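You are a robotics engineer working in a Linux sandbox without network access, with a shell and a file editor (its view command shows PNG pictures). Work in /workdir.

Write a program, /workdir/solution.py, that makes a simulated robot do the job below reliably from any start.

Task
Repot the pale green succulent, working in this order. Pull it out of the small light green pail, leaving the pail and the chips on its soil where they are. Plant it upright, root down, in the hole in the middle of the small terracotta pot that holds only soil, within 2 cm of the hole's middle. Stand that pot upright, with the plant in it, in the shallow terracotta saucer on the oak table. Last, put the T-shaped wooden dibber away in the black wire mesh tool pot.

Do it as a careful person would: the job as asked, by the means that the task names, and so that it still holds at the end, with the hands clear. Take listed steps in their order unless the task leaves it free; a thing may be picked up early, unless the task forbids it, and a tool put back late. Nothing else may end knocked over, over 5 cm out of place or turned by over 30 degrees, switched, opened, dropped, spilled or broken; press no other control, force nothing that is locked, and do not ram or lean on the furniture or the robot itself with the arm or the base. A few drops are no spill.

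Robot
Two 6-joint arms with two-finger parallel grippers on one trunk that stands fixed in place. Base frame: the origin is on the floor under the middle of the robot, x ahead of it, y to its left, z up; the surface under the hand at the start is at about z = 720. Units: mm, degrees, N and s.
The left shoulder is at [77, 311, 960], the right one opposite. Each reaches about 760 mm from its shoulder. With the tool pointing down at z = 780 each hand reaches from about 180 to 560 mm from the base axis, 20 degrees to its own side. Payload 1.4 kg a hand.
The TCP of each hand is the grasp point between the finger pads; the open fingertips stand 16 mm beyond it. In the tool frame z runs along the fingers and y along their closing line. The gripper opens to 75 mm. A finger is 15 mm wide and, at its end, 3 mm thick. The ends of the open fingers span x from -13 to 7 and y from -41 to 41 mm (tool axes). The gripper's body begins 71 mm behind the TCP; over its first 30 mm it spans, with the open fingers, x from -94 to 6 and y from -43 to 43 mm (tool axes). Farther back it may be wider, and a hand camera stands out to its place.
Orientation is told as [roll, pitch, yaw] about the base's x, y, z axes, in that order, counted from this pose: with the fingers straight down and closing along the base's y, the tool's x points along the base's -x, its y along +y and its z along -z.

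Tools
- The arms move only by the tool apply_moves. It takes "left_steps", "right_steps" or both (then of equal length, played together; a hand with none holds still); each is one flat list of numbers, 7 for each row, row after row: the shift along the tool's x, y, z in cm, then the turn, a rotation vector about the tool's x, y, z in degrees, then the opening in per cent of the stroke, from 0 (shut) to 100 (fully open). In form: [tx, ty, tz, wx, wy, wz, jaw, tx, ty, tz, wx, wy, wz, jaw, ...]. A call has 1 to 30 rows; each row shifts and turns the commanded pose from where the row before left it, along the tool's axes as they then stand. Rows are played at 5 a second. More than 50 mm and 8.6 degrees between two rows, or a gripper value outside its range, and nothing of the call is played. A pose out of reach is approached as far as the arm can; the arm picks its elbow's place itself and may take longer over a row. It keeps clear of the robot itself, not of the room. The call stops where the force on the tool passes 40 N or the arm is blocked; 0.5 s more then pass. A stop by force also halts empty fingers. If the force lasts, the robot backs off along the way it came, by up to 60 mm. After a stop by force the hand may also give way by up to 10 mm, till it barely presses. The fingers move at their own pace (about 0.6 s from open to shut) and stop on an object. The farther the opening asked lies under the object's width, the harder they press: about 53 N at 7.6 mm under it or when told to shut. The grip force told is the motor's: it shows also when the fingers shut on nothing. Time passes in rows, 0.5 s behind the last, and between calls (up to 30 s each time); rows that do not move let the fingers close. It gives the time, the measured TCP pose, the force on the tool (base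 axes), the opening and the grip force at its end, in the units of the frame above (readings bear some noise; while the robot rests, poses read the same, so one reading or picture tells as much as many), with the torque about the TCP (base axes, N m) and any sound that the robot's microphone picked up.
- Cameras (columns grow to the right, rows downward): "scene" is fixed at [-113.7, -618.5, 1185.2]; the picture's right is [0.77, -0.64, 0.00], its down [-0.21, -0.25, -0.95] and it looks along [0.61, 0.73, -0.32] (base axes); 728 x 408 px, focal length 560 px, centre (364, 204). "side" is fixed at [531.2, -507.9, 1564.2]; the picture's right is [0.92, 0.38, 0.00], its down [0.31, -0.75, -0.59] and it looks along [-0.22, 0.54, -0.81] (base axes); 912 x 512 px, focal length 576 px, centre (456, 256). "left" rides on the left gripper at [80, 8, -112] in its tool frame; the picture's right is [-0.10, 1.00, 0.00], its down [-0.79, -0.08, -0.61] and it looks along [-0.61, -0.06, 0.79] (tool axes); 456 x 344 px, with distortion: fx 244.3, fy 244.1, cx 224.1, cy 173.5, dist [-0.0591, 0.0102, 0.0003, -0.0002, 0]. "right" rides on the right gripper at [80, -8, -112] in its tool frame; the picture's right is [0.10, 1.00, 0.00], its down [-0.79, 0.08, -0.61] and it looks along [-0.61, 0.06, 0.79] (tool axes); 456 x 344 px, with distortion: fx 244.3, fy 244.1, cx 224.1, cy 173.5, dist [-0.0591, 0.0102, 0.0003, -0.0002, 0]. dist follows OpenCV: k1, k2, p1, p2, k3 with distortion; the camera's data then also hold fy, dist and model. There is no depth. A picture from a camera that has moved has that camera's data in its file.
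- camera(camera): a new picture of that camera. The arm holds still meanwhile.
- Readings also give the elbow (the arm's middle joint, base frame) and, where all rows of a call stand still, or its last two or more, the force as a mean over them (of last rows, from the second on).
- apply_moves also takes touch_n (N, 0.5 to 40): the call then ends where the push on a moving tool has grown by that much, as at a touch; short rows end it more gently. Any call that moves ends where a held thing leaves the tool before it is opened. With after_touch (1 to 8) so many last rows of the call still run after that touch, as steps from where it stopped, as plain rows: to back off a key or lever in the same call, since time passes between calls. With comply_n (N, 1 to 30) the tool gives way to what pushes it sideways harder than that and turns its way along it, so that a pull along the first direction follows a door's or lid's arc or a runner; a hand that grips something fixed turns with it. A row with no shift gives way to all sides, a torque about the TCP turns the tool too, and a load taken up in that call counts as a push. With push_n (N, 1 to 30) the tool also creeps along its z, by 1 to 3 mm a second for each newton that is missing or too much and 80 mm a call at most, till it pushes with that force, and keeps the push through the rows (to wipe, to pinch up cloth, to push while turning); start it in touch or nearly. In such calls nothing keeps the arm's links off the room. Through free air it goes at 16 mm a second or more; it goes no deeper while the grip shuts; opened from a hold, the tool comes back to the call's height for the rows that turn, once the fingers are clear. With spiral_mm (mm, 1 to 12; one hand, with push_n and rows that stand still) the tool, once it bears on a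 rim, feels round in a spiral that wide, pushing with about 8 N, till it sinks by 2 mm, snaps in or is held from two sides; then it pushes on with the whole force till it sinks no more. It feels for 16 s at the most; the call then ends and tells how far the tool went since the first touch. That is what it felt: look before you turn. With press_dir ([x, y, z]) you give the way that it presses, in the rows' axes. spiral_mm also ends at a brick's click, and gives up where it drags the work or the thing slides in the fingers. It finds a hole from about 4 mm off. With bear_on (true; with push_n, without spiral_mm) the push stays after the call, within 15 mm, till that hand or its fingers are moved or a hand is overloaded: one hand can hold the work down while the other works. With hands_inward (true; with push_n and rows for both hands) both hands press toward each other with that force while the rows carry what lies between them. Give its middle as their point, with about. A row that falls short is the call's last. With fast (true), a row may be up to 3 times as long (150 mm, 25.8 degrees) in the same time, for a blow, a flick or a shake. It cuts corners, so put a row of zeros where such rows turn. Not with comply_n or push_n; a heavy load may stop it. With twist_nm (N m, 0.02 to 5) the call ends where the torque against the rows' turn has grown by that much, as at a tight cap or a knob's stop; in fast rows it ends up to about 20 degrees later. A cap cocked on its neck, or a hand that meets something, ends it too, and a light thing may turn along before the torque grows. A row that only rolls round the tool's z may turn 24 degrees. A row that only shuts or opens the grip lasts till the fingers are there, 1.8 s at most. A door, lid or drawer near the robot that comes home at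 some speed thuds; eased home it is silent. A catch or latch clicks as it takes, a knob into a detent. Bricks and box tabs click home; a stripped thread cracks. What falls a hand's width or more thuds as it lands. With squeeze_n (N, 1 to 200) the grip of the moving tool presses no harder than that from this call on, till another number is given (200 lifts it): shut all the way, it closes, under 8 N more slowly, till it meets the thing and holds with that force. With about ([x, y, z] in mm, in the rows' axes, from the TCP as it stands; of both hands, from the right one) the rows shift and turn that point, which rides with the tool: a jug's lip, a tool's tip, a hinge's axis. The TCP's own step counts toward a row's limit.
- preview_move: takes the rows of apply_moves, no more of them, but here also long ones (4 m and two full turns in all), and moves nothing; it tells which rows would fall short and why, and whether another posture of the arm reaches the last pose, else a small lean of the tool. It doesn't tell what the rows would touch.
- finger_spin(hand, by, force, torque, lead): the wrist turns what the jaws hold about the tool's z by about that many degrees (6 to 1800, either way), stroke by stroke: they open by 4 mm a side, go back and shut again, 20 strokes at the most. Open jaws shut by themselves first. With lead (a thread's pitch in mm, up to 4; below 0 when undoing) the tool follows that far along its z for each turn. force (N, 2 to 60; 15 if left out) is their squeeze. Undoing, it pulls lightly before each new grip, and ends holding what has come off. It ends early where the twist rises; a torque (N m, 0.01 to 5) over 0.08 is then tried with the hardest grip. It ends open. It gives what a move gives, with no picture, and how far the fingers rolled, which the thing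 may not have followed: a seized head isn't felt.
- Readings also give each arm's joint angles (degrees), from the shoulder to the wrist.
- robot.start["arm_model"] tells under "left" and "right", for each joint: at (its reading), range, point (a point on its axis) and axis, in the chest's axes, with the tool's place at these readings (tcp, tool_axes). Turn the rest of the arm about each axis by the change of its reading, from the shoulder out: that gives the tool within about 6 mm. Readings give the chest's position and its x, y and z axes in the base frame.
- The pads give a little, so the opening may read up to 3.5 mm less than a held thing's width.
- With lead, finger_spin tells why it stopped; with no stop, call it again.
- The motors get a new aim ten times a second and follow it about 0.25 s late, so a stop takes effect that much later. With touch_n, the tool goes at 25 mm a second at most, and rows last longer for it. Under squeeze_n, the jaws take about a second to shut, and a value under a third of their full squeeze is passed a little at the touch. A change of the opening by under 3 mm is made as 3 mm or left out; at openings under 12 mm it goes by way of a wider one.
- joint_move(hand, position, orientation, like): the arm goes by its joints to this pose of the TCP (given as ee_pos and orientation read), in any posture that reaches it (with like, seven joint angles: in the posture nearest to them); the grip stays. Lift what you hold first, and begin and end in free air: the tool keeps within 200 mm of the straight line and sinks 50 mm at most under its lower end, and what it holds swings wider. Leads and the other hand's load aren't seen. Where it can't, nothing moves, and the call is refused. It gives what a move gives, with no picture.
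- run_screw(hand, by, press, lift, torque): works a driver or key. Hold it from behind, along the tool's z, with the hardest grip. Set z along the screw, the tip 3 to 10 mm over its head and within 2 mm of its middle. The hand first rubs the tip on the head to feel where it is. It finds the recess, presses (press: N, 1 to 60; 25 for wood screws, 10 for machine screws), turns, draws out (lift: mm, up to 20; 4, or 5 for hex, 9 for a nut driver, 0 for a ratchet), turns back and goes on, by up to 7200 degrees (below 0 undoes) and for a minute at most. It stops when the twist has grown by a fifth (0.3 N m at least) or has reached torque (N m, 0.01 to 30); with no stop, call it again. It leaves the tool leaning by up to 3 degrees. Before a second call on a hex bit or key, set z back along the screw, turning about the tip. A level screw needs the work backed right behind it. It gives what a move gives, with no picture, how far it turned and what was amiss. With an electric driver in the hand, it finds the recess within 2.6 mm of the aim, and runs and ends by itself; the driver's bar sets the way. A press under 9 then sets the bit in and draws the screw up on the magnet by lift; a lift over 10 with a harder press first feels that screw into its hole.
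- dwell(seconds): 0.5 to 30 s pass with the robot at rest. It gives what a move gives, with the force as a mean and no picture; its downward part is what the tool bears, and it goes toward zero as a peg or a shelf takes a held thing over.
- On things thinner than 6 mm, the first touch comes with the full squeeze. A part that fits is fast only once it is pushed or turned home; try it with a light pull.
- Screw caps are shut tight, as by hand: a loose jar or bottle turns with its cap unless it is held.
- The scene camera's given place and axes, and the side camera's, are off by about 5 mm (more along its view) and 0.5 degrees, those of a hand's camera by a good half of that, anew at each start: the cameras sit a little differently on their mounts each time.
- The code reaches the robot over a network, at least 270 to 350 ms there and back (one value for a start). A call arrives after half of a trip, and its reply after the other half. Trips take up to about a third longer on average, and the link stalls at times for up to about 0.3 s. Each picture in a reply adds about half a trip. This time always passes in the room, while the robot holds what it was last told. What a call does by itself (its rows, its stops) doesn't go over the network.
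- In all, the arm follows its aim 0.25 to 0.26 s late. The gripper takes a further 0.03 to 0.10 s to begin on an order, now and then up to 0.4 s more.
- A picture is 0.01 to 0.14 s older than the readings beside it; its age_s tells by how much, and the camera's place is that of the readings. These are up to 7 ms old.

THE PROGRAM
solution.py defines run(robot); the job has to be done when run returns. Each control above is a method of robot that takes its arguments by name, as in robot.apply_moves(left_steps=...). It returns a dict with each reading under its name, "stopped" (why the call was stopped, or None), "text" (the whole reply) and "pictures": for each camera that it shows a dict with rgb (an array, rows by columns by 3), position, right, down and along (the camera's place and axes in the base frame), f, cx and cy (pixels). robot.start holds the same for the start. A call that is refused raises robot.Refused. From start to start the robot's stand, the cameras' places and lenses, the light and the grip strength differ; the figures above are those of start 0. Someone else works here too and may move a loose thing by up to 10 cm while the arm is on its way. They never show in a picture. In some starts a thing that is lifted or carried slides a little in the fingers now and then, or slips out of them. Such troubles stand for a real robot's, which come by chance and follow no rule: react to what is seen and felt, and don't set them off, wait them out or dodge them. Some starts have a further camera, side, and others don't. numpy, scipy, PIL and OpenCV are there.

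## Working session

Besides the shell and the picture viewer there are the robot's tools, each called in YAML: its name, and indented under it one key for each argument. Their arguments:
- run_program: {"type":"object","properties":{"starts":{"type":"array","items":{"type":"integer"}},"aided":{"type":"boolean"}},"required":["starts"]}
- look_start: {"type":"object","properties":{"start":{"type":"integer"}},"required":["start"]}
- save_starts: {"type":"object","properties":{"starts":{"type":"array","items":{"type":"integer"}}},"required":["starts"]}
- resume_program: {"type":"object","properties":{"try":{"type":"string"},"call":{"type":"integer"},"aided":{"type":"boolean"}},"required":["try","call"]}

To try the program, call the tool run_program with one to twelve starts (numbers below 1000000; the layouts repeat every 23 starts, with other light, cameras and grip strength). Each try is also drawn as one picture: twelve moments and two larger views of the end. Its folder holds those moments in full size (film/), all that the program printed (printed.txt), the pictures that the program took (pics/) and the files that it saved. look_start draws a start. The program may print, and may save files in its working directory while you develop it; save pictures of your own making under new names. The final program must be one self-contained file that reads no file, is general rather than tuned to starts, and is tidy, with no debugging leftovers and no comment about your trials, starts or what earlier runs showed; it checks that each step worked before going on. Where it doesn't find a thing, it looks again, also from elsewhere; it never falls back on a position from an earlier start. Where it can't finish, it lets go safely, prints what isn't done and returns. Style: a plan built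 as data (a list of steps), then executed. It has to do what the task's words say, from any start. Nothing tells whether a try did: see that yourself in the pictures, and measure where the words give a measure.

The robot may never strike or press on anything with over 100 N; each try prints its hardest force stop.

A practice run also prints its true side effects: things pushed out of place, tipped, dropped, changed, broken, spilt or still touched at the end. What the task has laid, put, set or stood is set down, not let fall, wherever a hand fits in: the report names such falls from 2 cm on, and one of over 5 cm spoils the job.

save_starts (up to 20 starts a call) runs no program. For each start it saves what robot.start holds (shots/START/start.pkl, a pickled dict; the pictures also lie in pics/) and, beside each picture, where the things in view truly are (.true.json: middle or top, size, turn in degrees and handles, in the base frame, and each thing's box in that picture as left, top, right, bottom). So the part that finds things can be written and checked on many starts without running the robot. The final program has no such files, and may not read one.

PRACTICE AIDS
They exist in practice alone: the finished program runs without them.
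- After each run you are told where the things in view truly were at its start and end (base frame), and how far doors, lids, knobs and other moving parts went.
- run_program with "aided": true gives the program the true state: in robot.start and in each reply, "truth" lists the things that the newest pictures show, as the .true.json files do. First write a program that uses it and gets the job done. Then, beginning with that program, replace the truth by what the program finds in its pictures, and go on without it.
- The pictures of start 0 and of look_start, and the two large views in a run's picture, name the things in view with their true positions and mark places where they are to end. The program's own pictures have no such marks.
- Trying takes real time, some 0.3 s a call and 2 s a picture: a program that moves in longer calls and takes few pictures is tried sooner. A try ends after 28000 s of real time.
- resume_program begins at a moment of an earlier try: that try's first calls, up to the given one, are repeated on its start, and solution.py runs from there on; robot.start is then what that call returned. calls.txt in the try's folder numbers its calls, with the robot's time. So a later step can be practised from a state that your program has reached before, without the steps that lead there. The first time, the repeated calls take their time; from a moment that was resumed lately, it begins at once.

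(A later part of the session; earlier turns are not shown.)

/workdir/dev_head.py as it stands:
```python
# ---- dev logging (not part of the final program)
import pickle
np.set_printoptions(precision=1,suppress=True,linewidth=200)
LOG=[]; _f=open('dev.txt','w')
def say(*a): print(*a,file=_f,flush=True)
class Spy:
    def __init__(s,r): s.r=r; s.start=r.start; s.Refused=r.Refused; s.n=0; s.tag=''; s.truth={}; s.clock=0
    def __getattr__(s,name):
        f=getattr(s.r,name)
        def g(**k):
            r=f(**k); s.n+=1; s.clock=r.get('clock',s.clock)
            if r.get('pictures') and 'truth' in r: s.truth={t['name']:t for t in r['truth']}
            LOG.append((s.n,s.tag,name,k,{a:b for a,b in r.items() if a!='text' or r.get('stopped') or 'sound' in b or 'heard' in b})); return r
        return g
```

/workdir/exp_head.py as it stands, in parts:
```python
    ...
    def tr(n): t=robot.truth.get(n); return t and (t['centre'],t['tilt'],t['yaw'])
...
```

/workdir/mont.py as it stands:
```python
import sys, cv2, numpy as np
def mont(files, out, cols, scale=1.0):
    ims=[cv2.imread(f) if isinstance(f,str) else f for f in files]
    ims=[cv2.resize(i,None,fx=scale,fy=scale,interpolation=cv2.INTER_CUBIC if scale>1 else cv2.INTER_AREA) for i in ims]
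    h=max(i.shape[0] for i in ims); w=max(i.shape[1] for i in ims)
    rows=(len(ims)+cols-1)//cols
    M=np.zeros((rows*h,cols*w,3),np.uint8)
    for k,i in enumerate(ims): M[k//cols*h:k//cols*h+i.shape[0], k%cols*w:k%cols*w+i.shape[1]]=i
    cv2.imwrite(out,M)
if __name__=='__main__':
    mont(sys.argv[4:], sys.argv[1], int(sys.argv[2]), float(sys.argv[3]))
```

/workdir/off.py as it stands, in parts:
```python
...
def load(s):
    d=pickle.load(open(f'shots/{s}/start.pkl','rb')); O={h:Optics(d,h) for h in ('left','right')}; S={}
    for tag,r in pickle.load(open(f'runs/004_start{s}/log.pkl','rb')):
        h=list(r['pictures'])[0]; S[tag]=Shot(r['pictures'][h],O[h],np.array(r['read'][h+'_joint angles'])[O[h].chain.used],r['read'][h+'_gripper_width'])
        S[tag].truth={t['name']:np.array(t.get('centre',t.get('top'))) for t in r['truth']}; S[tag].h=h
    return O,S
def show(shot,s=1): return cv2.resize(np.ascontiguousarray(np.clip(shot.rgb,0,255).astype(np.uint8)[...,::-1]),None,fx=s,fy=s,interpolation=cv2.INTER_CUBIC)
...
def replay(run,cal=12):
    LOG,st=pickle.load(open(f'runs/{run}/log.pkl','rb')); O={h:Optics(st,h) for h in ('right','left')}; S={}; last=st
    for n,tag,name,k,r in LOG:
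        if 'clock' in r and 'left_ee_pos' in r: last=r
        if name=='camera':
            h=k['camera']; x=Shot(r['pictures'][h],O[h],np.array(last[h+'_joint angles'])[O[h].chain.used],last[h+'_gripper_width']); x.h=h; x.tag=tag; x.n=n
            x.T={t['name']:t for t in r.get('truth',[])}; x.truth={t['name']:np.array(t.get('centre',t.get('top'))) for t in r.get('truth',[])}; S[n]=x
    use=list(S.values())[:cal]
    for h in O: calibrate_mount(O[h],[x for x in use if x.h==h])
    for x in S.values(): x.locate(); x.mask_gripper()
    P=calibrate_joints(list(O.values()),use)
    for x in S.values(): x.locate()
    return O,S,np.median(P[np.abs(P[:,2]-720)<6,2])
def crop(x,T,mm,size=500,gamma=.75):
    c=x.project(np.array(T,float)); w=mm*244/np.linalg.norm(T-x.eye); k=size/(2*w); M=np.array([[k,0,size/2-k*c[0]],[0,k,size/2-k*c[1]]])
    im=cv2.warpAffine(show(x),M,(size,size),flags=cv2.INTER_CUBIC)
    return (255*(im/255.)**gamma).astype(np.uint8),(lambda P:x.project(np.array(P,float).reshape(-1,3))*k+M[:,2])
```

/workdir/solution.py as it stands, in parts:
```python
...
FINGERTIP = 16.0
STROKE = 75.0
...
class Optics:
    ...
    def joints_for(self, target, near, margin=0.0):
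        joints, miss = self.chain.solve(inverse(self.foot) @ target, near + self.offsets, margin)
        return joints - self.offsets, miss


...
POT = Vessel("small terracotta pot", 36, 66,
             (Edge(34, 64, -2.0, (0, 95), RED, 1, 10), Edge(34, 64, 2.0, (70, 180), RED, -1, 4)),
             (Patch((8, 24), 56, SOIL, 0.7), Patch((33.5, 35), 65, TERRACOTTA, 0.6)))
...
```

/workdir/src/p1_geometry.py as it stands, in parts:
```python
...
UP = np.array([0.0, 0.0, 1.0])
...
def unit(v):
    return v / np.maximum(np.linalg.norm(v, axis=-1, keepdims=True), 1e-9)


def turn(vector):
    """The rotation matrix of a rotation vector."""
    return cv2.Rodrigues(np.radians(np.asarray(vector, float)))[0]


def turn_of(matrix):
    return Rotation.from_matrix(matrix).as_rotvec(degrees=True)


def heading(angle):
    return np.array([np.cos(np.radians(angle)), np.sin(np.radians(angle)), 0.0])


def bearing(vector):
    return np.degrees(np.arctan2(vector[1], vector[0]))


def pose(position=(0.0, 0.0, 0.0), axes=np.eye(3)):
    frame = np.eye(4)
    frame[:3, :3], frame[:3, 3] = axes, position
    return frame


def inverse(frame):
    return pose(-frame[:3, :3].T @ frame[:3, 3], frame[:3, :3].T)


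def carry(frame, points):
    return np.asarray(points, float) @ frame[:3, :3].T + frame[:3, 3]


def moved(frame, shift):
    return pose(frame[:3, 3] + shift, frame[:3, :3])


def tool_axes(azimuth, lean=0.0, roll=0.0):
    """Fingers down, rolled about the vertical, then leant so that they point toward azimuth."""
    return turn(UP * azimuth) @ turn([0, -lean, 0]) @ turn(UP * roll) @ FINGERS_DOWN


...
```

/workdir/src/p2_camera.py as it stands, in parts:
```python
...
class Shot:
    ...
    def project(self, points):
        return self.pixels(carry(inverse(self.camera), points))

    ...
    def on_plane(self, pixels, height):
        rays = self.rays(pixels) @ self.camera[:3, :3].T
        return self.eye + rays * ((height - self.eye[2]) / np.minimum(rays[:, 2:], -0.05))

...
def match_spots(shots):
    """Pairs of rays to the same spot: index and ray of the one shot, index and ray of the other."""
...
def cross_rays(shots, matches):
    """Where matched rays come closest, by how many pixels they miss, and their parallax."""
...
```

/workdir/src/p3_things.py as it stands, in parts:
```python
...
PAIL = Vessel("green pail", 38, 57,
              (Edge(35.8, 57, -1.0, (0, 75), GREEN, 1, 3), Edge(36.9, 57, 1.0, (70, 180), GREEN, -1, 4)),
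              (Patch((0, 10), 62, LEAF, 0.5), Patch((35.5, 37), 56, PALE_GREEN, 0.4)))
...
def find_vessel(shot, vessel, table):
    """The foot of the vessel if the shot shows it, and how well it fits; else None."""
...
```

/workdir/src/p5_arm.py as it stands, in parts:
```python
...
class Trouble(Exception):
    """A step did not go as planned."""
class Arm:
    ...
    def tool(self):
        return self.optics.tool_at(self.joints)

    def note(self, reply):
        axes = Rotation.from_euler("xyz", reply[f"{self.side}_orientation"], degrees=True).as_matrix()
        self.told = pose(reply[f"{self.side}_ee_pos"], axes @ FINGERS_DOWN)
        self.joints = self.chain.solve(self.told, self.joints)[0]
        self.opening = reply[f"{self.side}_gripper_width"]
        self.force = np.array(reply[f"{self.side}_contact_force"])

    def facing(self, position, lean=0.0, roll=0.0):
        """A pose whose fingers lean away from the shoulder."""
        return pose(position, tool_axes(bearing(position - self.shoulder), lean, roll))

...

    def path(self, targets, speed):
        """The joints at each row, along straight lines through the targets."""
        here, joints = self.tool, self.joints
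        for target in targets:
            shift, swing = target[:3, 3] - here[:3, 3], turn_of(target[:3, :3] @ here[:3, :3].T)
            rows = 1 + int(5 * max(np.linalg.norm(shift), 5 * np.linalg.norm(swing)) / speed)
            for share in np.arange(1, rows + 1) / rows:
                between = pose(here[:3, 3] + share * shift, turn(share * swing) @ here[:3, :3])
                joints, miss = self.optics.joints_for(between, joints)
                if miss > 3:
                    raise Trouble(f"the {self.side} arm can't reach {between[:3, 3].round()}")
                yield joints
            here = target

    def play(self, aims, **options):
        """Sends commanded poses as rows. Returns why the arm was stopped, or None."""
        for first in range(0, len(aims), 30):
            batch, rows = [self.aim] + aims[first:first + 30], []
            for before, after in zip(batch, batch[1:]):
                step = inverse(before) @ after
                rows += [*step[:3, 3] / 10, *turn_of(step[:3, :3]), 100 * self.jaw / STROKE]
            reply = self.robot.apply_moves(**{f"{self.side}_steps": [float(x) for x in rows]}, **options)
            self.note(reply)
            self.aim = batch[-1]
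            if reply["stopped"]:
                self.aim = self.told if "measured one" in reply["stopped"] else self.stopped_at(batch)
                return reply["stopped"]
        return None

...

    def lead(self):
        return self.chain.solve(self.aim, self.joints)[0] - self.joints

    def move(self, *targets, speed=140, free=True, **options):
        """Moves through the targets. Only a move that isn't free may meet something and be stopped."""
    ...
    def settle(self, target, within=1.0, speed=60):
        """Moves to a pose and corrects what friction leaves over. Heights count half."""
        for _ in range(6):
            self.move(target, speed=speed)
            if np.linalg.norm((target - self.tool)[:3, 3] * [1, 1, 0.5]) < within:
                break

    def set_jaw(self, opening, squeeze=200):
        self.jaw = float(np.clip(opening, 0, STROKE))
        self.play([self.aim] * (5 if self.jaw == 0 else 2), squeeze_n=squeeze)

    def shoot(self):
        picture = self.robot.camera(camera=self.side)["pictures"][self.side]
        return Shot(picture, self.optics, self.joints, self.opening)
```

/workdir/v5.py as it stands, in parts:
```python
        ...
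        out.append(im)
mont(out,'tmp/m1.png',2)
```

```bash
cd /workdir && tail -12 runs/008_start5/dev.txt; cat > v6.py <<'EOF'
from off import *
O,S,table=replay('008_start5'); pickle.dump((O,S,table),open('tmp/r8.pkl','wb'))
out=[]
for n,x in list(S.items())[13:]:
    im,pr=crop(x,np.array([494,200,785.]),45 if x.tag=='view' else 55,450); cv2.putText(im,str(n),(5,20),0,.7,(0,255,255),2); out.append(im)
mont(out,'tmp/m1.png',4)
for n,tag,name,k,r in pickle.load(open('runs/008_start5/log.pkl','rb'))[0]:
    if r.get('stopped'): print(n,r['stopped'])
EOF
rm -f tmp/m1.png; python3 v6.py
```

```text
left 1 [-0.7 -2.  -0.5]
left 2 [-0.3  0.2 -1.6]
left 3 [-0.7 -0.3  0.5]
left 4 [0.3 0.2 0.1]
left 5 [0.4 0.7 2.2]
table 721.5676225198987 [ 0.1  0.1  0.9  3.1 -0.3  2.8 -0.3  1.1 -0.1 -0.3 -0.3 -0.2] [-0.1  0.9  0.8 -0.  -1.6  1.7  0.3 -1.1  0.1 -0.4 -0.  -0.2]
pail [497.3 203.3 721.6] ([500.0, 200.0, 752.0], 0, -90.0)
no 0
0 48.7 [ 0.   0.  -0.7] ([497.0, 202.0, 773.0], 0, -90.0) ([501.0, 203.0, 752.0], 0, -90.0)
-15 43.7 [-0.5 -0.2 -1.2] ([497.0, 202.0, 773.0], 0, -91.0) ([501.0, 203.0, 752.0], 0, -91.0)
-30 34.7 [3.5 2.8 0.6] ([498.0, 206.0, 773.0], 0, -91.0) ([503.0, 206.0, 752.0], 0, -91.0)
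-45 32.9 [8.5 5.3 2.6] ([501.0, 206.0, 774.0], 11, -91.0) ([503.0, 206.0, 752.0], 0, -89.0)
```

View /workdir/tmp/m1.png

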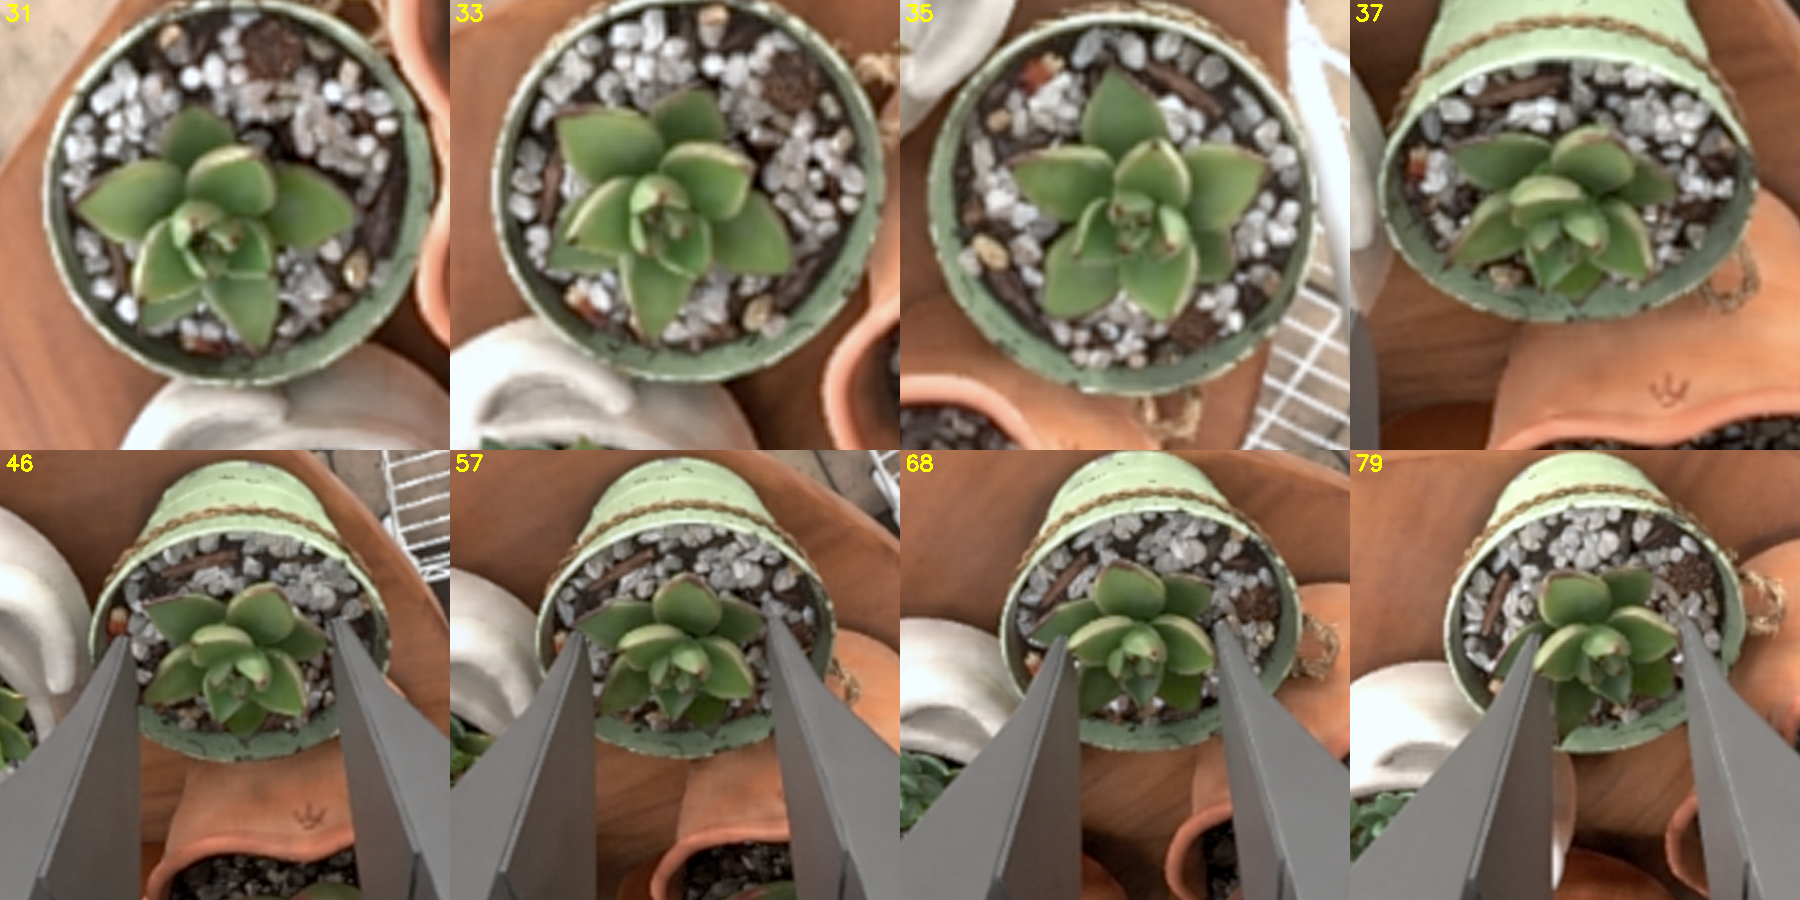

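```bash
cd /workdir && cat > v7.py <<'EOF'
from off import *
O,S,table=pickle.load(open('tmp/r8.pkl','rb')); T=np.array([494,200,785.])
pts={'A':[(78,208),(110,115),(365,160),(247,128)],'B':[(193,106),(250,88),(328,282),(325,190)],'C':[(353,212),(335,270),(152,318),(220,300)],'D':[(262,345),(200,340),(112,162),(98,267)],'E':[(140,328),(102,265),(213,67),(100,150)],
'F':[(245,152),(300,163),(270,320),(298,278)],'G':[(143,297),(118,240),(255,140),(170,205)],'heart':[(215,238),(212,222),(228,222),None]}
pail=np.mean([find_vessel(S[n],PAIL,table)[0] for n in (29,31,33,35)],0); print('pail',pail,[find_vessel(S[n],PAIL,table)[0] for n in (29,31,33,35)])
for k,P in pts.items():
    V=[(S[n],p) for n,p in zip((31,33,35,37),P) if p]; prs=[crop(x,T,45,450)[1] for x,p in V]
    o=least_squares(lambda X:np.concatenate([pr(X)[0]-p for pr,(x,p) in zip(prs,V)]),T); print(k,o.x-pail,'res',np.abs(o.fun).max().round(0))
# neighbours: triangulated spots
use=[x for n,x in S.items() if x.h=='left' and n<40]; m=match_spots(use); P,miss,par=cross_rays(use,m); P=P[(np.abs(miss)<.8)&(par>.2)]-pail
import matplotlib; matplotlib.use('Agg')
EOF
python3 v7.py 2>&1 | tail -12; cat > v8.py <<'EOF'
from off import *
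O,S,table=pickle.load(open('tmp/r8.pkl','rb')); out=[]
for n in (29,31,35,37): out.append(show(S[n],2))
mont(out,'tmp/m1.png',2)
EOF
rm -f tmp/m1.png; python3 v8.py
```

```text
B [ -1.3  21.3  60.1] res 11.0
C [ 21.1  -7.1  62.9] res 13.0
D [ -3.9 -25.2  67.0] res 10.0
E [-25.4 -15.6  60.3] res 8.0
F [  6.4  13.3  73.0] res 13.0
G [-21.5  -4.4  74.0] res 6.0
heart [ -4.8  -0.9  66.5] res 6.0
Traceback (most recent call last):
  File "/workdir/v7.py", line 11, in <module>
    import matplotlib; matplotlib.use('Agg')
    ^^^^^^^^^^^^^^^^^
ModuleNotFoundError: No module named 'matplotlib'
```

View /workdir/tmp/m1.png

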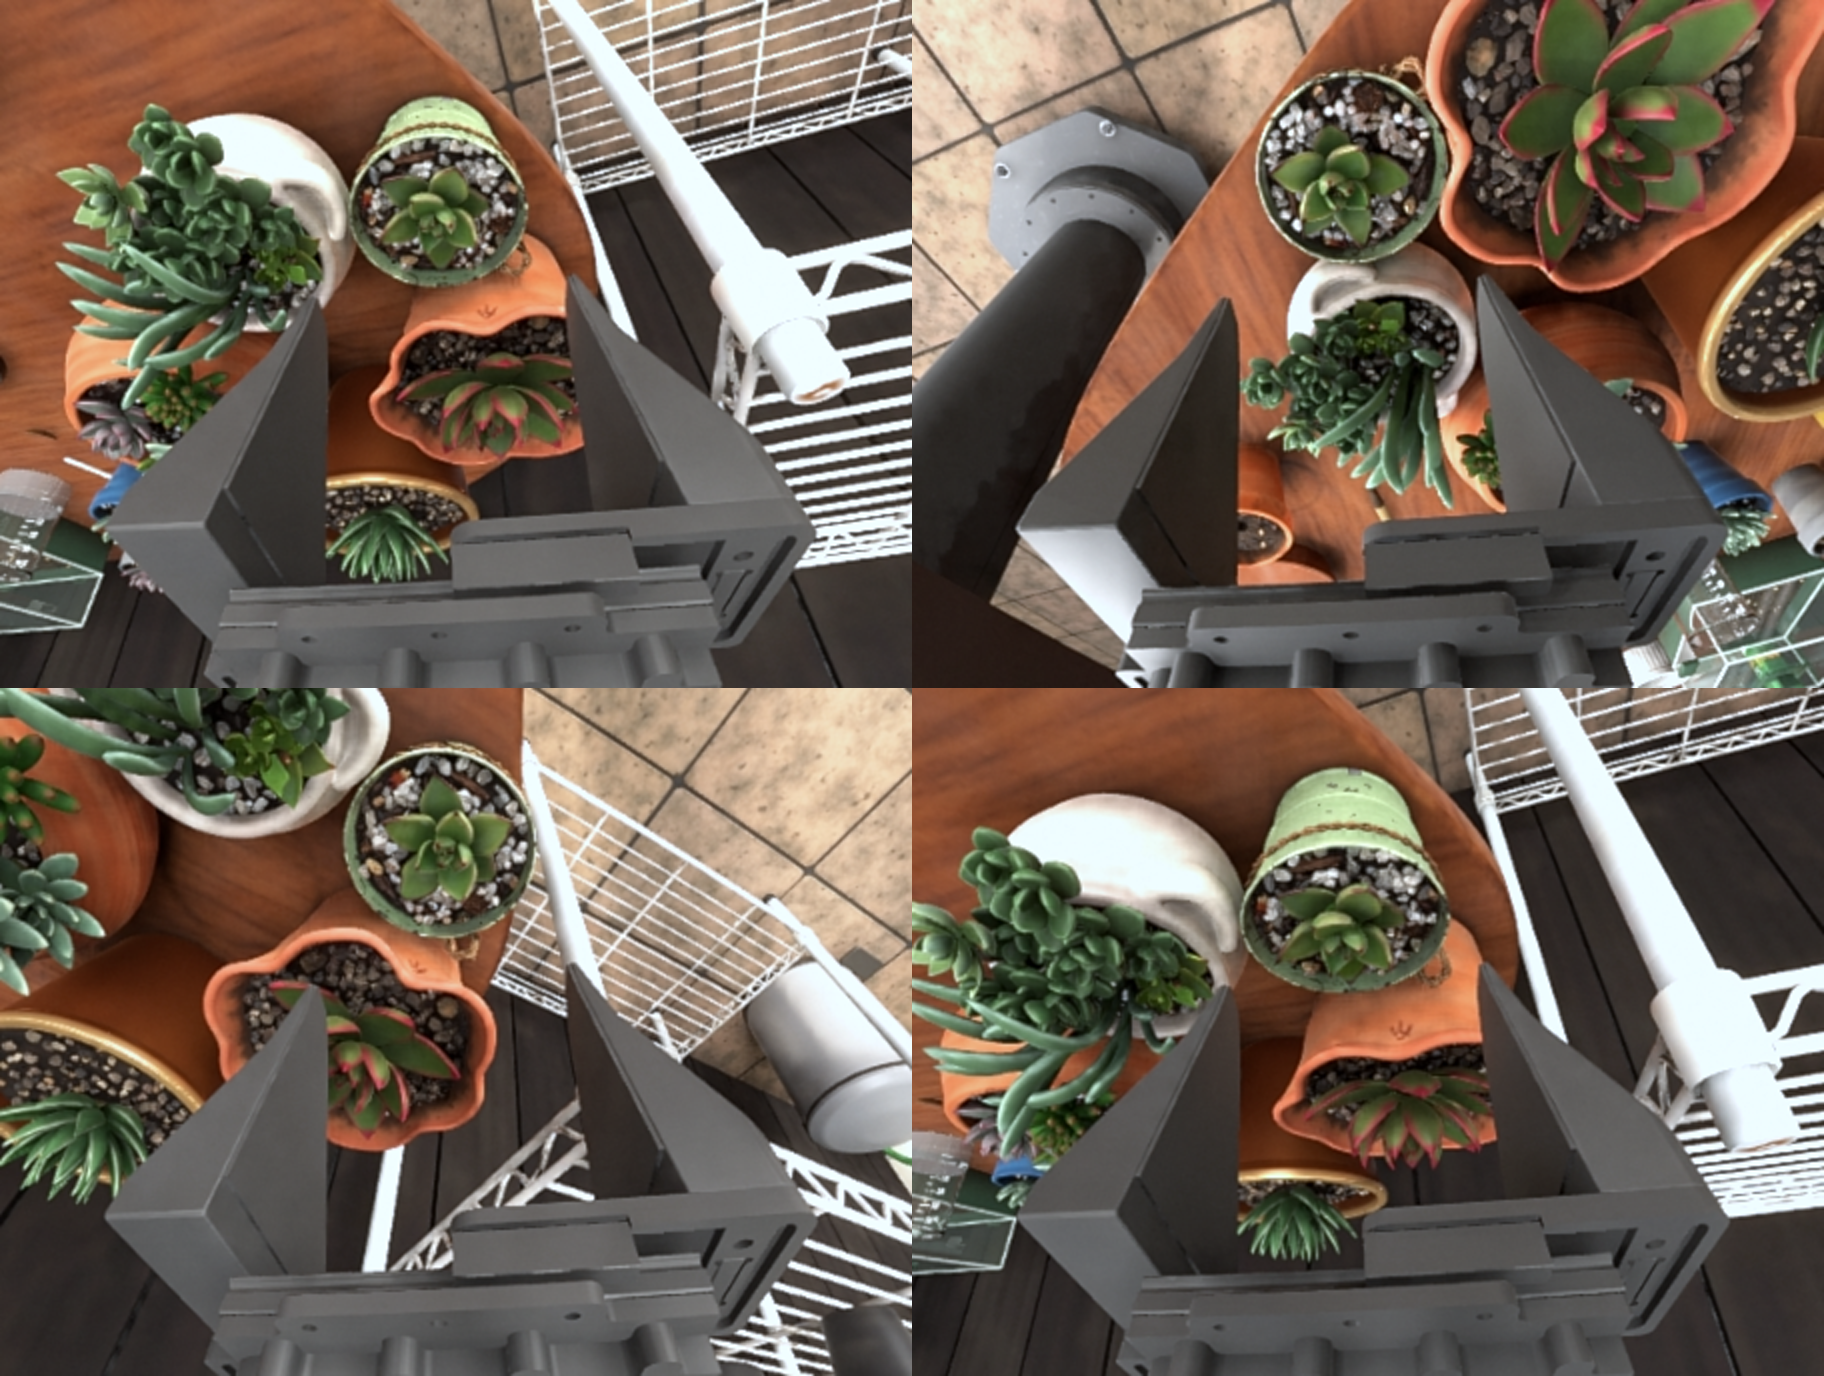

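```bash
cd /workdir && sed -i '/matplotlib/d' v7.py && sed -i "s#^O,S,table=pickle.load(open('tmp/r8.pkl','rb'));#O,S,table=replay('008_start5',int(sys.argv[1])); print(table,O['left'].errors,O['left'].mount_shift);#" v7.py && cat >> v7.py <<'EOF'
im=np.full((900,900,3),255,np.uint8)
for p in P[np.argsort(P[:,2])]:
    if 50<p[2]<200 and np.abs(p[:2]).max()<150:
        u=(int(450-3*p[1]),int(450-3*p[0])); col=cv2.applyColorMap(np.uint8([[np.clip((p[2]-50)/90,0,1)*255]]),cv2.COLORMAP_JET)[0,0].tolist(); cv2.circle(im,u,3,col,-1)
for r in (37,50,75,100): cv2.circle(im,(450,450),3*r,(0,0,0),1)
for h in range(50,141,10): cv2.putText(im,str(h),(5,h*3),0,.6,cv2.applyColorMap(np.uint8([[np.clip((h-50)/90,0,1)*255]]),cv2.COLORMAP_JET)[0,0].tolist(),2)
cv2.imwrite('tmp/m1.png',im)
EOF
rm -f tmp/m1.png; python3 v7.py 12 | head -2; python3 v7.py 17
```

```text
721.5675726237805 [ -0.1   0.9   0.8  -0.0  -1.6   1.7   0.3  -1.1   0.1  -0.4  -0.0  -0.2] [  0.1   1.0  -0.7]
pail [496.4 201.1 721.6] [array([495.3, 202.1, 721.6]), array([497.3, 199.9, 721.6]), array([496.8, 202.1, 721.6]), array([496.2, 200.3, 721.6])]
721.6899067770373 [ -0.3   1.1   0.6   0.2  -1.8   1.9   0.5  -1.0  -0.2  -0.5  -0.3   0.1] [  0.2   1.0  -0.9]
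pail [496.1 201.1 721.7] [array([495.3, 202.0, 721.7]), array([496.4, 200.0, 721.7]), array([496.2, 202.0, 721.7]), array([496.6, 200.6, 721.7])]
A [-26.0  13.6  67.0] res 16.0
B [ -1.1  21.2  60.0] res 11.0
C [ 21.3  -7.2  62.7] res 13.0
D [ -3.6 -25.3  66.9] res 10.0
E [-25.1 -15.7  60.3] res 8.0
F [  6.7  13.3  72.8] res 13.0
G [-21.2  -4.4  73.9] res 6.0
heart [ -4.5  -1.0  66.3] res 6.0
```

View /workdir/tmp/m1.png

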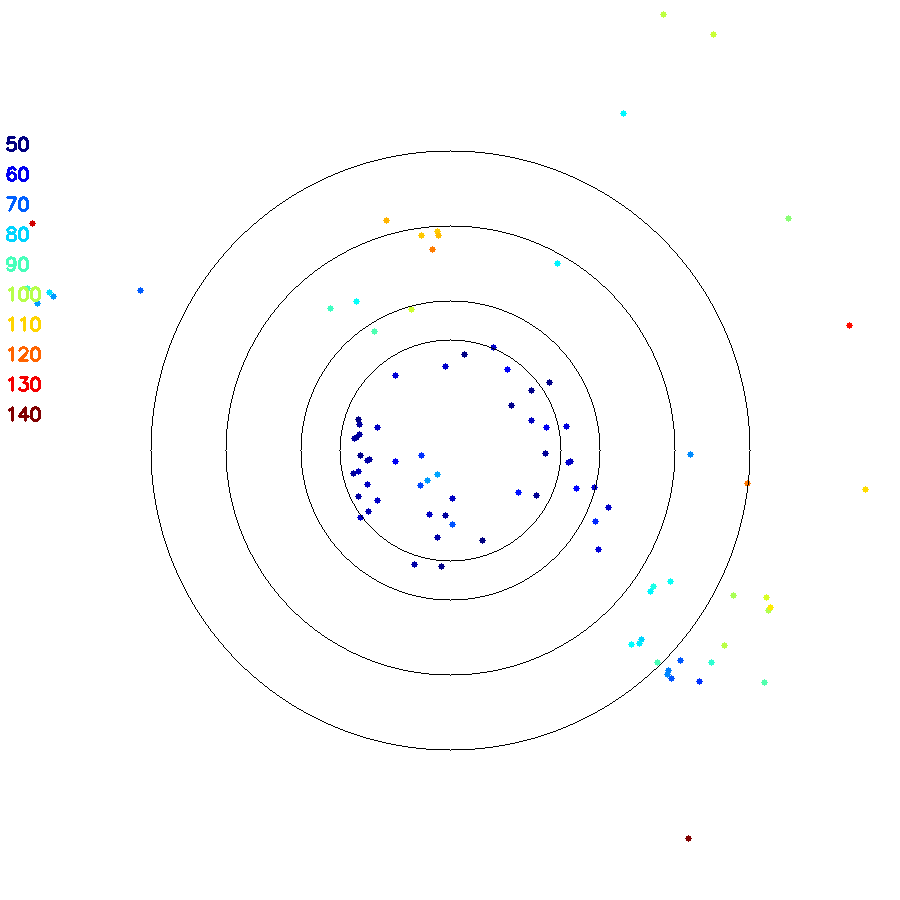

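```bash
cd /workdir
python3 - <<'EOF'
p='src/p5_arm.py'; s=open(p).read()
old=s[s.index("    def path(self"):s.index("    def lead(self)")]
new='''    def path(self, targets, speed):
        """The joints at each row, along straight lines through the targets."""
        joints = self.joints
        for between in subdivided([self.tool, *targets], speed / 5, speed / 25):
            joints, miss = self.optics.joints_for(between, joints)
            if miss > 3:
                raise Trouble(f"the {self.side} arm can't reach {between[:3, 3].round()}")
            yield joints

    def play(self, aims, **options):
        """Sends commanded poses as rows. Returns why the arm was stopped, or None."""
        aims = subdivided([self.aim, *aims], 45, 8)
        for first in range(0, len(aims), 30):
            batch, rows = [self.aim] + aims[first:first + 30], []
            for before, after in zip(batch, batch[1:]):
                step = inverse(before) @ after
                rows += [*step[:3, 3] / 10, *turn_of(step[:3, :3]), 100 * self.jaw / STROKE]
            reply = self.robot.apply_moves(**{f"{self.side}_steps": [float(x) for x in rows]}, **options)
            self.note(reply)
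            self.aim = batch[-1]
            if reply["stopped"]:
                # The commanded pose is now the measured one, or the nearest to it on the rows' line.
                line = [self.told] if "measured" in reply["stopped"] else subdivided(batch, 0.3, 1)
                self.aim = min(line, key=lambda aim: np.linalg.norm((aim - self.told)[:3]))
                return reply["stopped"]
        return None

'''
s=s.replace(old,new); open(p,'w').write(s)
p='src/p1_geometry.py'; s=open(p).read()
s=s.replace('''def tool_axes(''','''def subdivided(frames, length, angle):
    """The poses after the first along straight lines through frames, in steps no larger than given."""
    steps = []
    for before, after in zip(frames, frames[1:]):
        shift, swing = after[:3, 3] - before[:3, 3], turn_of(after[:3, :3] @ before[:3, :3].T)
        count = 1 + int(max(np.linalg.norm(shift) / length, np.linalg.norm(swing) / angle))
        steps += [pose(before[:3, 3] + share * shift, turn(share * swing) @ before[:3, :3])
                  for share in np.arange(1, count + 1) / count]
    return steps


def tool_axes(''',1); open(p,'w').write(s)
EOF
cat > exp4.py <<'EOF'
    out=unit((pail-L.shoulder)*[1,1,0])
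    robot.tag='view'; L.move(L.facing(pail+[0,0,140]-10*out,5,-15)); x=L.shoot(); pail=find_vessel(x,PAIL,table)[0]
    c=pail+[-3.5,-1,0]; AZ=-28
    G=pose(c+[0,0,54],tool_axes(AZ,20))@pose([-1,0,-FINGERTIP])
    robot.tag='grip'; L.jaw=56; L.move(moved(G,35*UP),speed=80); L.settle(moved(G,25*UP)); L.shoot(); L.settle(G,speed=25,within=1.3); L.shoot(); say('down',(L.tool-G)[:3,3],tr('pale green succulent'),tr('green pail'))
    L.set_jaw(0,8); L.shoot(); say('grip',L.opening,(L.tool-G)[:3,3],tr('pale green succulent'),tr('green pail'))
    H=inverse(L.tool)@pose(c+[0,0,28])
    L.move(moved(G,40*UP),speed=20,free=False); L.shoot(); say('up',L.opening,tr('pale green succulent'),tr('green pail'))
    pot=find_vessel(shots[-2],POT,table)[0]
    def over(pot,h): return pose(pot+h*UP,turn(UP*(bearing(pot-L.shoulder)-AZ)))@inverse(H)
    robot.tag='carry'
    L.move(moved(G,100*UP-20*out),moved(G,130*UP-110*out),over(pot,130),speed=80); x=L.shoot(); pot=find_vessel(x,POT,table)[0]
    L.settle(over(pot,85)); x=L.shoot(); f=find_vessel(x,POT,table); say('pot',pot,f,tr('small terracotta pot'),tr('pale green succulent')); pot=f[0]
    robot.tag='scan'; f=heading(bearing(pot-L.shoulder)); g=np.cross(UP,f)
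    for a,b in ((0,0),(1.5,0),(-1.5,0),(0,1.5),(0,-1.5),(3,0),(-3,0),(0,3),(0,-3),(0,0)):
        p=pot+a*f+b*g
        L.move(over(p,68),speed=40); L.settle(over(p,62),0.8,speed=25); L.shoot(); e0=(L.tool@H)[:3,3]-pot
        s=L.move(over(p,49),speed=12,free=False); L.shoot(); e=(L.tool@H)[:3,3]-pot
        say((a,b),np.array([e0@f,e0@g,e0[2]]),np.array([e@f,e@g,e[2]]),L.opening,tr('pale green succulent'),s)
        if s: break
EOF
cat src/p*.py dev_head.py exp_head.py exp4.py > solution.py
```

```text
(no output)
```

run_program:
  starts: [5]
  aided: true

```text
start 5: the program crashed; ended at 72 s after 45 calls; force stops 0; side effects: none; picture: runs/009_start5/film.png
truly, at the start (base frame, mm): green pail middle [500.0, 200.0, 752.0], turned -90.0 degrees; pale green succulent middle [497.0, 200.0, 773.0], turned -90.0 degrees; planting hole in the small terracotta pot top [350.0, 0.0, 749.0], turned -90.0 degrees; small terracotta pot middle [350.0, 0.0, 753.0], turned -90.0 degrees; plant saucer middle [290.0, -160.0, 734.0], turned -90.0 degrees; wooden dibber middle [430.0, -127.0, 726.0], turned -90.0 degrees; wire mesh tool pot middle [520.0, -200.0, 769.0], turned -90.0 degrees; white planted pot middle [477.0, 108.0, 784.0], turned -90.0 degrees; round terracotta planter middle [573.0, 17.0, 795.0], turned -90.0 degrees; lime succulent middle [639.0, 618.0, 893.0], turned -90.0 degrees; coir tuft middle [515.0, 224.0, 771.0], turned 173.0 degrees; black glazed pot middle [640.0, 620.0, 866.0], turned -90.0 degrees; dry leaf middle [589.0, -110.0, 722.0], turned -54.0 degrees; leaf brush middle [445.0, -360.0, 725.0], turned -87.0 degrees
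truly, at the end (base frame, mm): green pail middle [500.0, 202.0, 752.0], turned -92.0 degrees; pale green succulent middle [496.0, 219.0, 783.0], turned -79.0 degrees; planting hole in the small terracotta pot top [350.0, 0.0, 749.0], turned -90.0 degrees; small terracotta pot middle [350.0, 0.0, 753.0], turned -90.0 degrees; plant saucer middle [290.0, -160.0, 734.0], turned -90.0 degrees; wooden dibber middle [430.0, -127.0, 726.0], turned -90.0 degrees; wire mesh tool pot middle [520.0, -200.0, 769.0], turned -90.0 degrees; bark chip middle [474.0, 198.0, 771.0], turned -87.0 degrees; bark chip middle [480.0, 224.0, 771.0], turned -101.0 degrees; withered leaf middle [483.0, 175.0, 771.0], turned 153.0 degrees; bark chip middle [496.0, 228.0, 771.0], turned -64.0 degrees; bark chip middle [505.0, 231.0, 771.0], turned -144.0 degrees; coir tuft middle [516.0, 225.0, 771.0], turned 172.0 degrees; bark chip middle [514.0, 180.0, 771.0], turned -62.0 degrees; pale wood chip middle [523.0, 223.0, 772.0], turned 136.0 degrees; bark chip middle [512.0, 173.0, 771.0], turned -128.0 degrees
Traceback (most recent call last):
  File "solution.py", line 663, in run
    try: body(robot)
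         ~~~~^^^^^^^
  File "solution.py", line 690, in body
    L.move(moved(G,100*UP-20*out),moved(G,130*UP-110*out),over(pot,130),speed=80); x=L.shoot(); pot=find_vessel(x,POT,table)[0]
    ~~~~~~^^^^^^^^^^^^^^^^^^^^^^^^^^^^^^^^^^^^^^^^^^^^^^^^^^^^^^^^^^^^^^^^^^^^^^^
  File "solution.py", line 626, in move
    raise Trouble(f"the {self.side} arm was {stopped}")
<run_path>.Trouble: the left arm was stopped in row 7 (left hand): the held thing left the tool; the commanded pose is now the measured one
```

```bash
cd /workdir && tail -4 runs/009_start5/dev.txt; cat > v9.py <<'EOF'
from off import *
run=sys.argv[1]; O,S,table=replay(run); out=[]
for n,x in list(S.items())[int(sys.argv[2]):int(sys.argv[3])]:
    im,pr=crop(x,carry(x.tool,[0,0,20.]),50,450); cv2.putText(im,str(n),(5,20),0,.7,(0,255,255),2); out.append(im)
mont(out,'tmp/m1.png',4)
for n,tag,name,k,r in pickle.load(open(f'runs/{run}/log.pkl','rb'))[0]:
    if r.get('stopped'): print(n,r['text'][-900:])
EOF
rm -f tmp/m1.png; python3 v9.py 009_start5 13 20
```

```text
pail [496.2 204.1 721.1] ([500.0, 200.0, 752.0], 0, -90.0)
down [ 0.8  0.4 -1.8] ([497.0, 200.0, 773.0], 0, -90.0) ([500.0, 200.0, 752.0], 0, -90.0)
grip 43.7 [ 0.7 -0.  -1.3] ([497.0, 201.0, 773.0], 0, -92.0) ([501.0, 202.0, 752.0], 0, -92.0)
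up 43.1 ([496.0, 203.0, 814.0], 9, -93.0) ([501.0, 202.0, 752.0], 0, -92.0)
45 clock: 71.4
left_ee_pos: [433.4, 214.5, 904.7]
left_orientation: [2.2, -21.2, -30.1]
left_contact_force: [-0.1, -0.5, 0.3]
left_moment: [-0.04, 0.0, -0.01]
left_gripper_width: 14.3
left_finger_force: 0.2
left_joint angles: [13.0, 16.2, 0.0, 103.4, 39.4, 86.0, -16.0]
left_elbow: [151.1, 278.8, 1213.9]
right_ee_pos: [277.0, -328.6, 998.5]
right_orientation: [0.1, 0.3, -7.7]
right_contact_force: [-0.4, 0.3, -0.2]
right_moment: [-0.03, 0.0, -0.01]
right_gripper_width: 74.7
right_finger_force: 0.1
right_joint angles: [-7.6, -1.7, 0.0, 102.1, 79.8, 89.9, 0.1]
right_elbow: [72.1, -302.1, 1223.8]
left joints allow a turn about the tool's z of: [100.0, -140.0]
chest position: [-0.1, -0.1, 960.0]
chest axes: [[1.0, 0.0, 0.0], [0.0, 1.0, 0.0], [0.0, 0.0, 1.0]]
stopped in row 7 (left hand): the held thing left the tool; the commanded pose is now the measured one
```

View /workdir/tmp/m1.png

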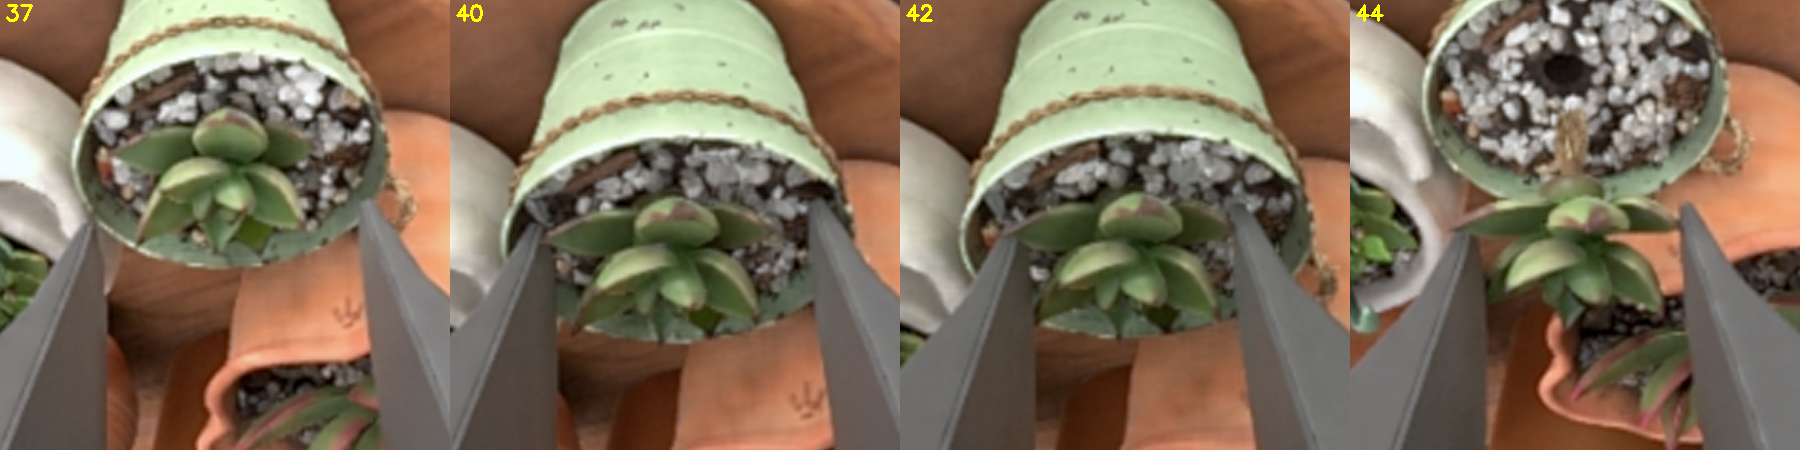

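```bash
cd /workdir && cat > v10.py <<'EOF'
from off import *
O,S,table=pickle.load(open('tmp/r8.pkl','rb')); pail=np.array([496.2,201.1,721.6])
def tri(obs):
    o=least_squares(lambda X:np.concatenate([S[n].project(X)-(np.array(p)/2-.25) for n,p in obs]),pail+[0,0,80]); return o.x-pail,np.abs(o.fun).max()
print('post top',tri([(29,(822,390)),(37,(850,452))]))
print('post collar',tri([(29,(752,268)),(37,(785,305))]))
# frilled pot near rim seen from above in 31, at assumed heights
for h in (85,95):
    print(h,(S[31].on_plane(np.array([(520,20),(522,90),(540,150),(535,210),(570,255),(650,280),(700,275)])/2,721.6+h)-pail)[:,:2].tolist())
for h in (60,75): print('white',h,(S[31].on_plane(np.array([(400,275),(440,258),(490,255),(540,275),(560,320)])/2,721.6+h)-pail)[:,:2].round().tolist())
EOF
python3 v10.py; python3 - <<'EOF'
import pickle
D={tuple(pickle.load(open(f'/workdir/shots/{s}/start.pkl','rb'))['left_ee_pos']):s for s in range(40)}
open('/workdir/dev_ids.py','w').write('IDS=%r\n'%D+"def start_no(robot): return min(IDS.items(),key=lambda kv:np.linalg.norm(np.array(kv[0])-robot.start['left_ee_pos']))[1]\n")
print(list(D.items())[:6])
EOF
```

```text
post top (array([ 68.5, 126.9, 133.3]), np.float64(3.1533697665159934))
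post collar (array([ 49.4, 120.2,  81.2]), np.float64(3.340170812190422))
85 [[39.143766117308985, 43.30808765276558], [35.24263236022779, 24.591081402657636], [36.76508076014187, 4.471191960333357], [30.555365844748223, -15.78030469050654], [39.70622981917842, -38.39960861294051], [69.70527939696586, -61.615499490549354], [90.60205187108221, -66.99285906986051]]
95 [[37.22747296748304, 44.43667274629513], [33.561078147146134, 26.84590579475261], [34.99191781459996, 7.936669908341287], [29.155853731885088, -11.096254120458099], [37.75609211554951, -32.354509772499284], [65.9500395256801, -54.17345456224646], [85.58941185476016, -59.227247776306115]]
white 60 [[-29.0, -36.0], [-10.0, -34.0], [11.0, -41.0], [30.0, -59.0], [34.0, -87.0]]
white 75 [[-26.0, -28.0], [-9.0, -27.0], [10.0, -33.0], [28.0, -49.0], [32.0, -75.0]]
[((260.8, 469.2, 1007.1), 0), ((274.6, 441.9, 1007.0), 1), ((256.8, 465.7, 1006.9), 2), ((258.7, 467.9, 1008.1), 3), ((277.4, 446.1, 1008.1), 4), ((260.4, 470.0, 1008.6), 5)]
```

```bash
cd /workdir && python3 - <<'EOF'
s=open('exp4.py').read()
s=s.replace("AZ=-28","AZ,SQ={2:(-4,8),5:(8,8),8:(18,8),11:(12,14)}[start_no(robot)]; say('AZ',AZ,SQ)")
s=s.replace("tool_axes(AZ,20))@pose([-1,0,-FINGERTIP])","tool_axes(AZ,18))@pose([-1,0,-FINGERTIP])").replace("c=pail+[-3.5,-1,0]","c=pail+[-3.5,-1.5,0]").replace("L.set_jaw(0,8)","L.set_jaw(0,SQ)").replace("L.jaw=56","L.jaw=55")
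open('exp4.py','w').write(s)
EOF
cat src/p*.py dev_head.py dev_ids.py exp_head.py exp4.py > solution.py
```

```text
(no output)
```

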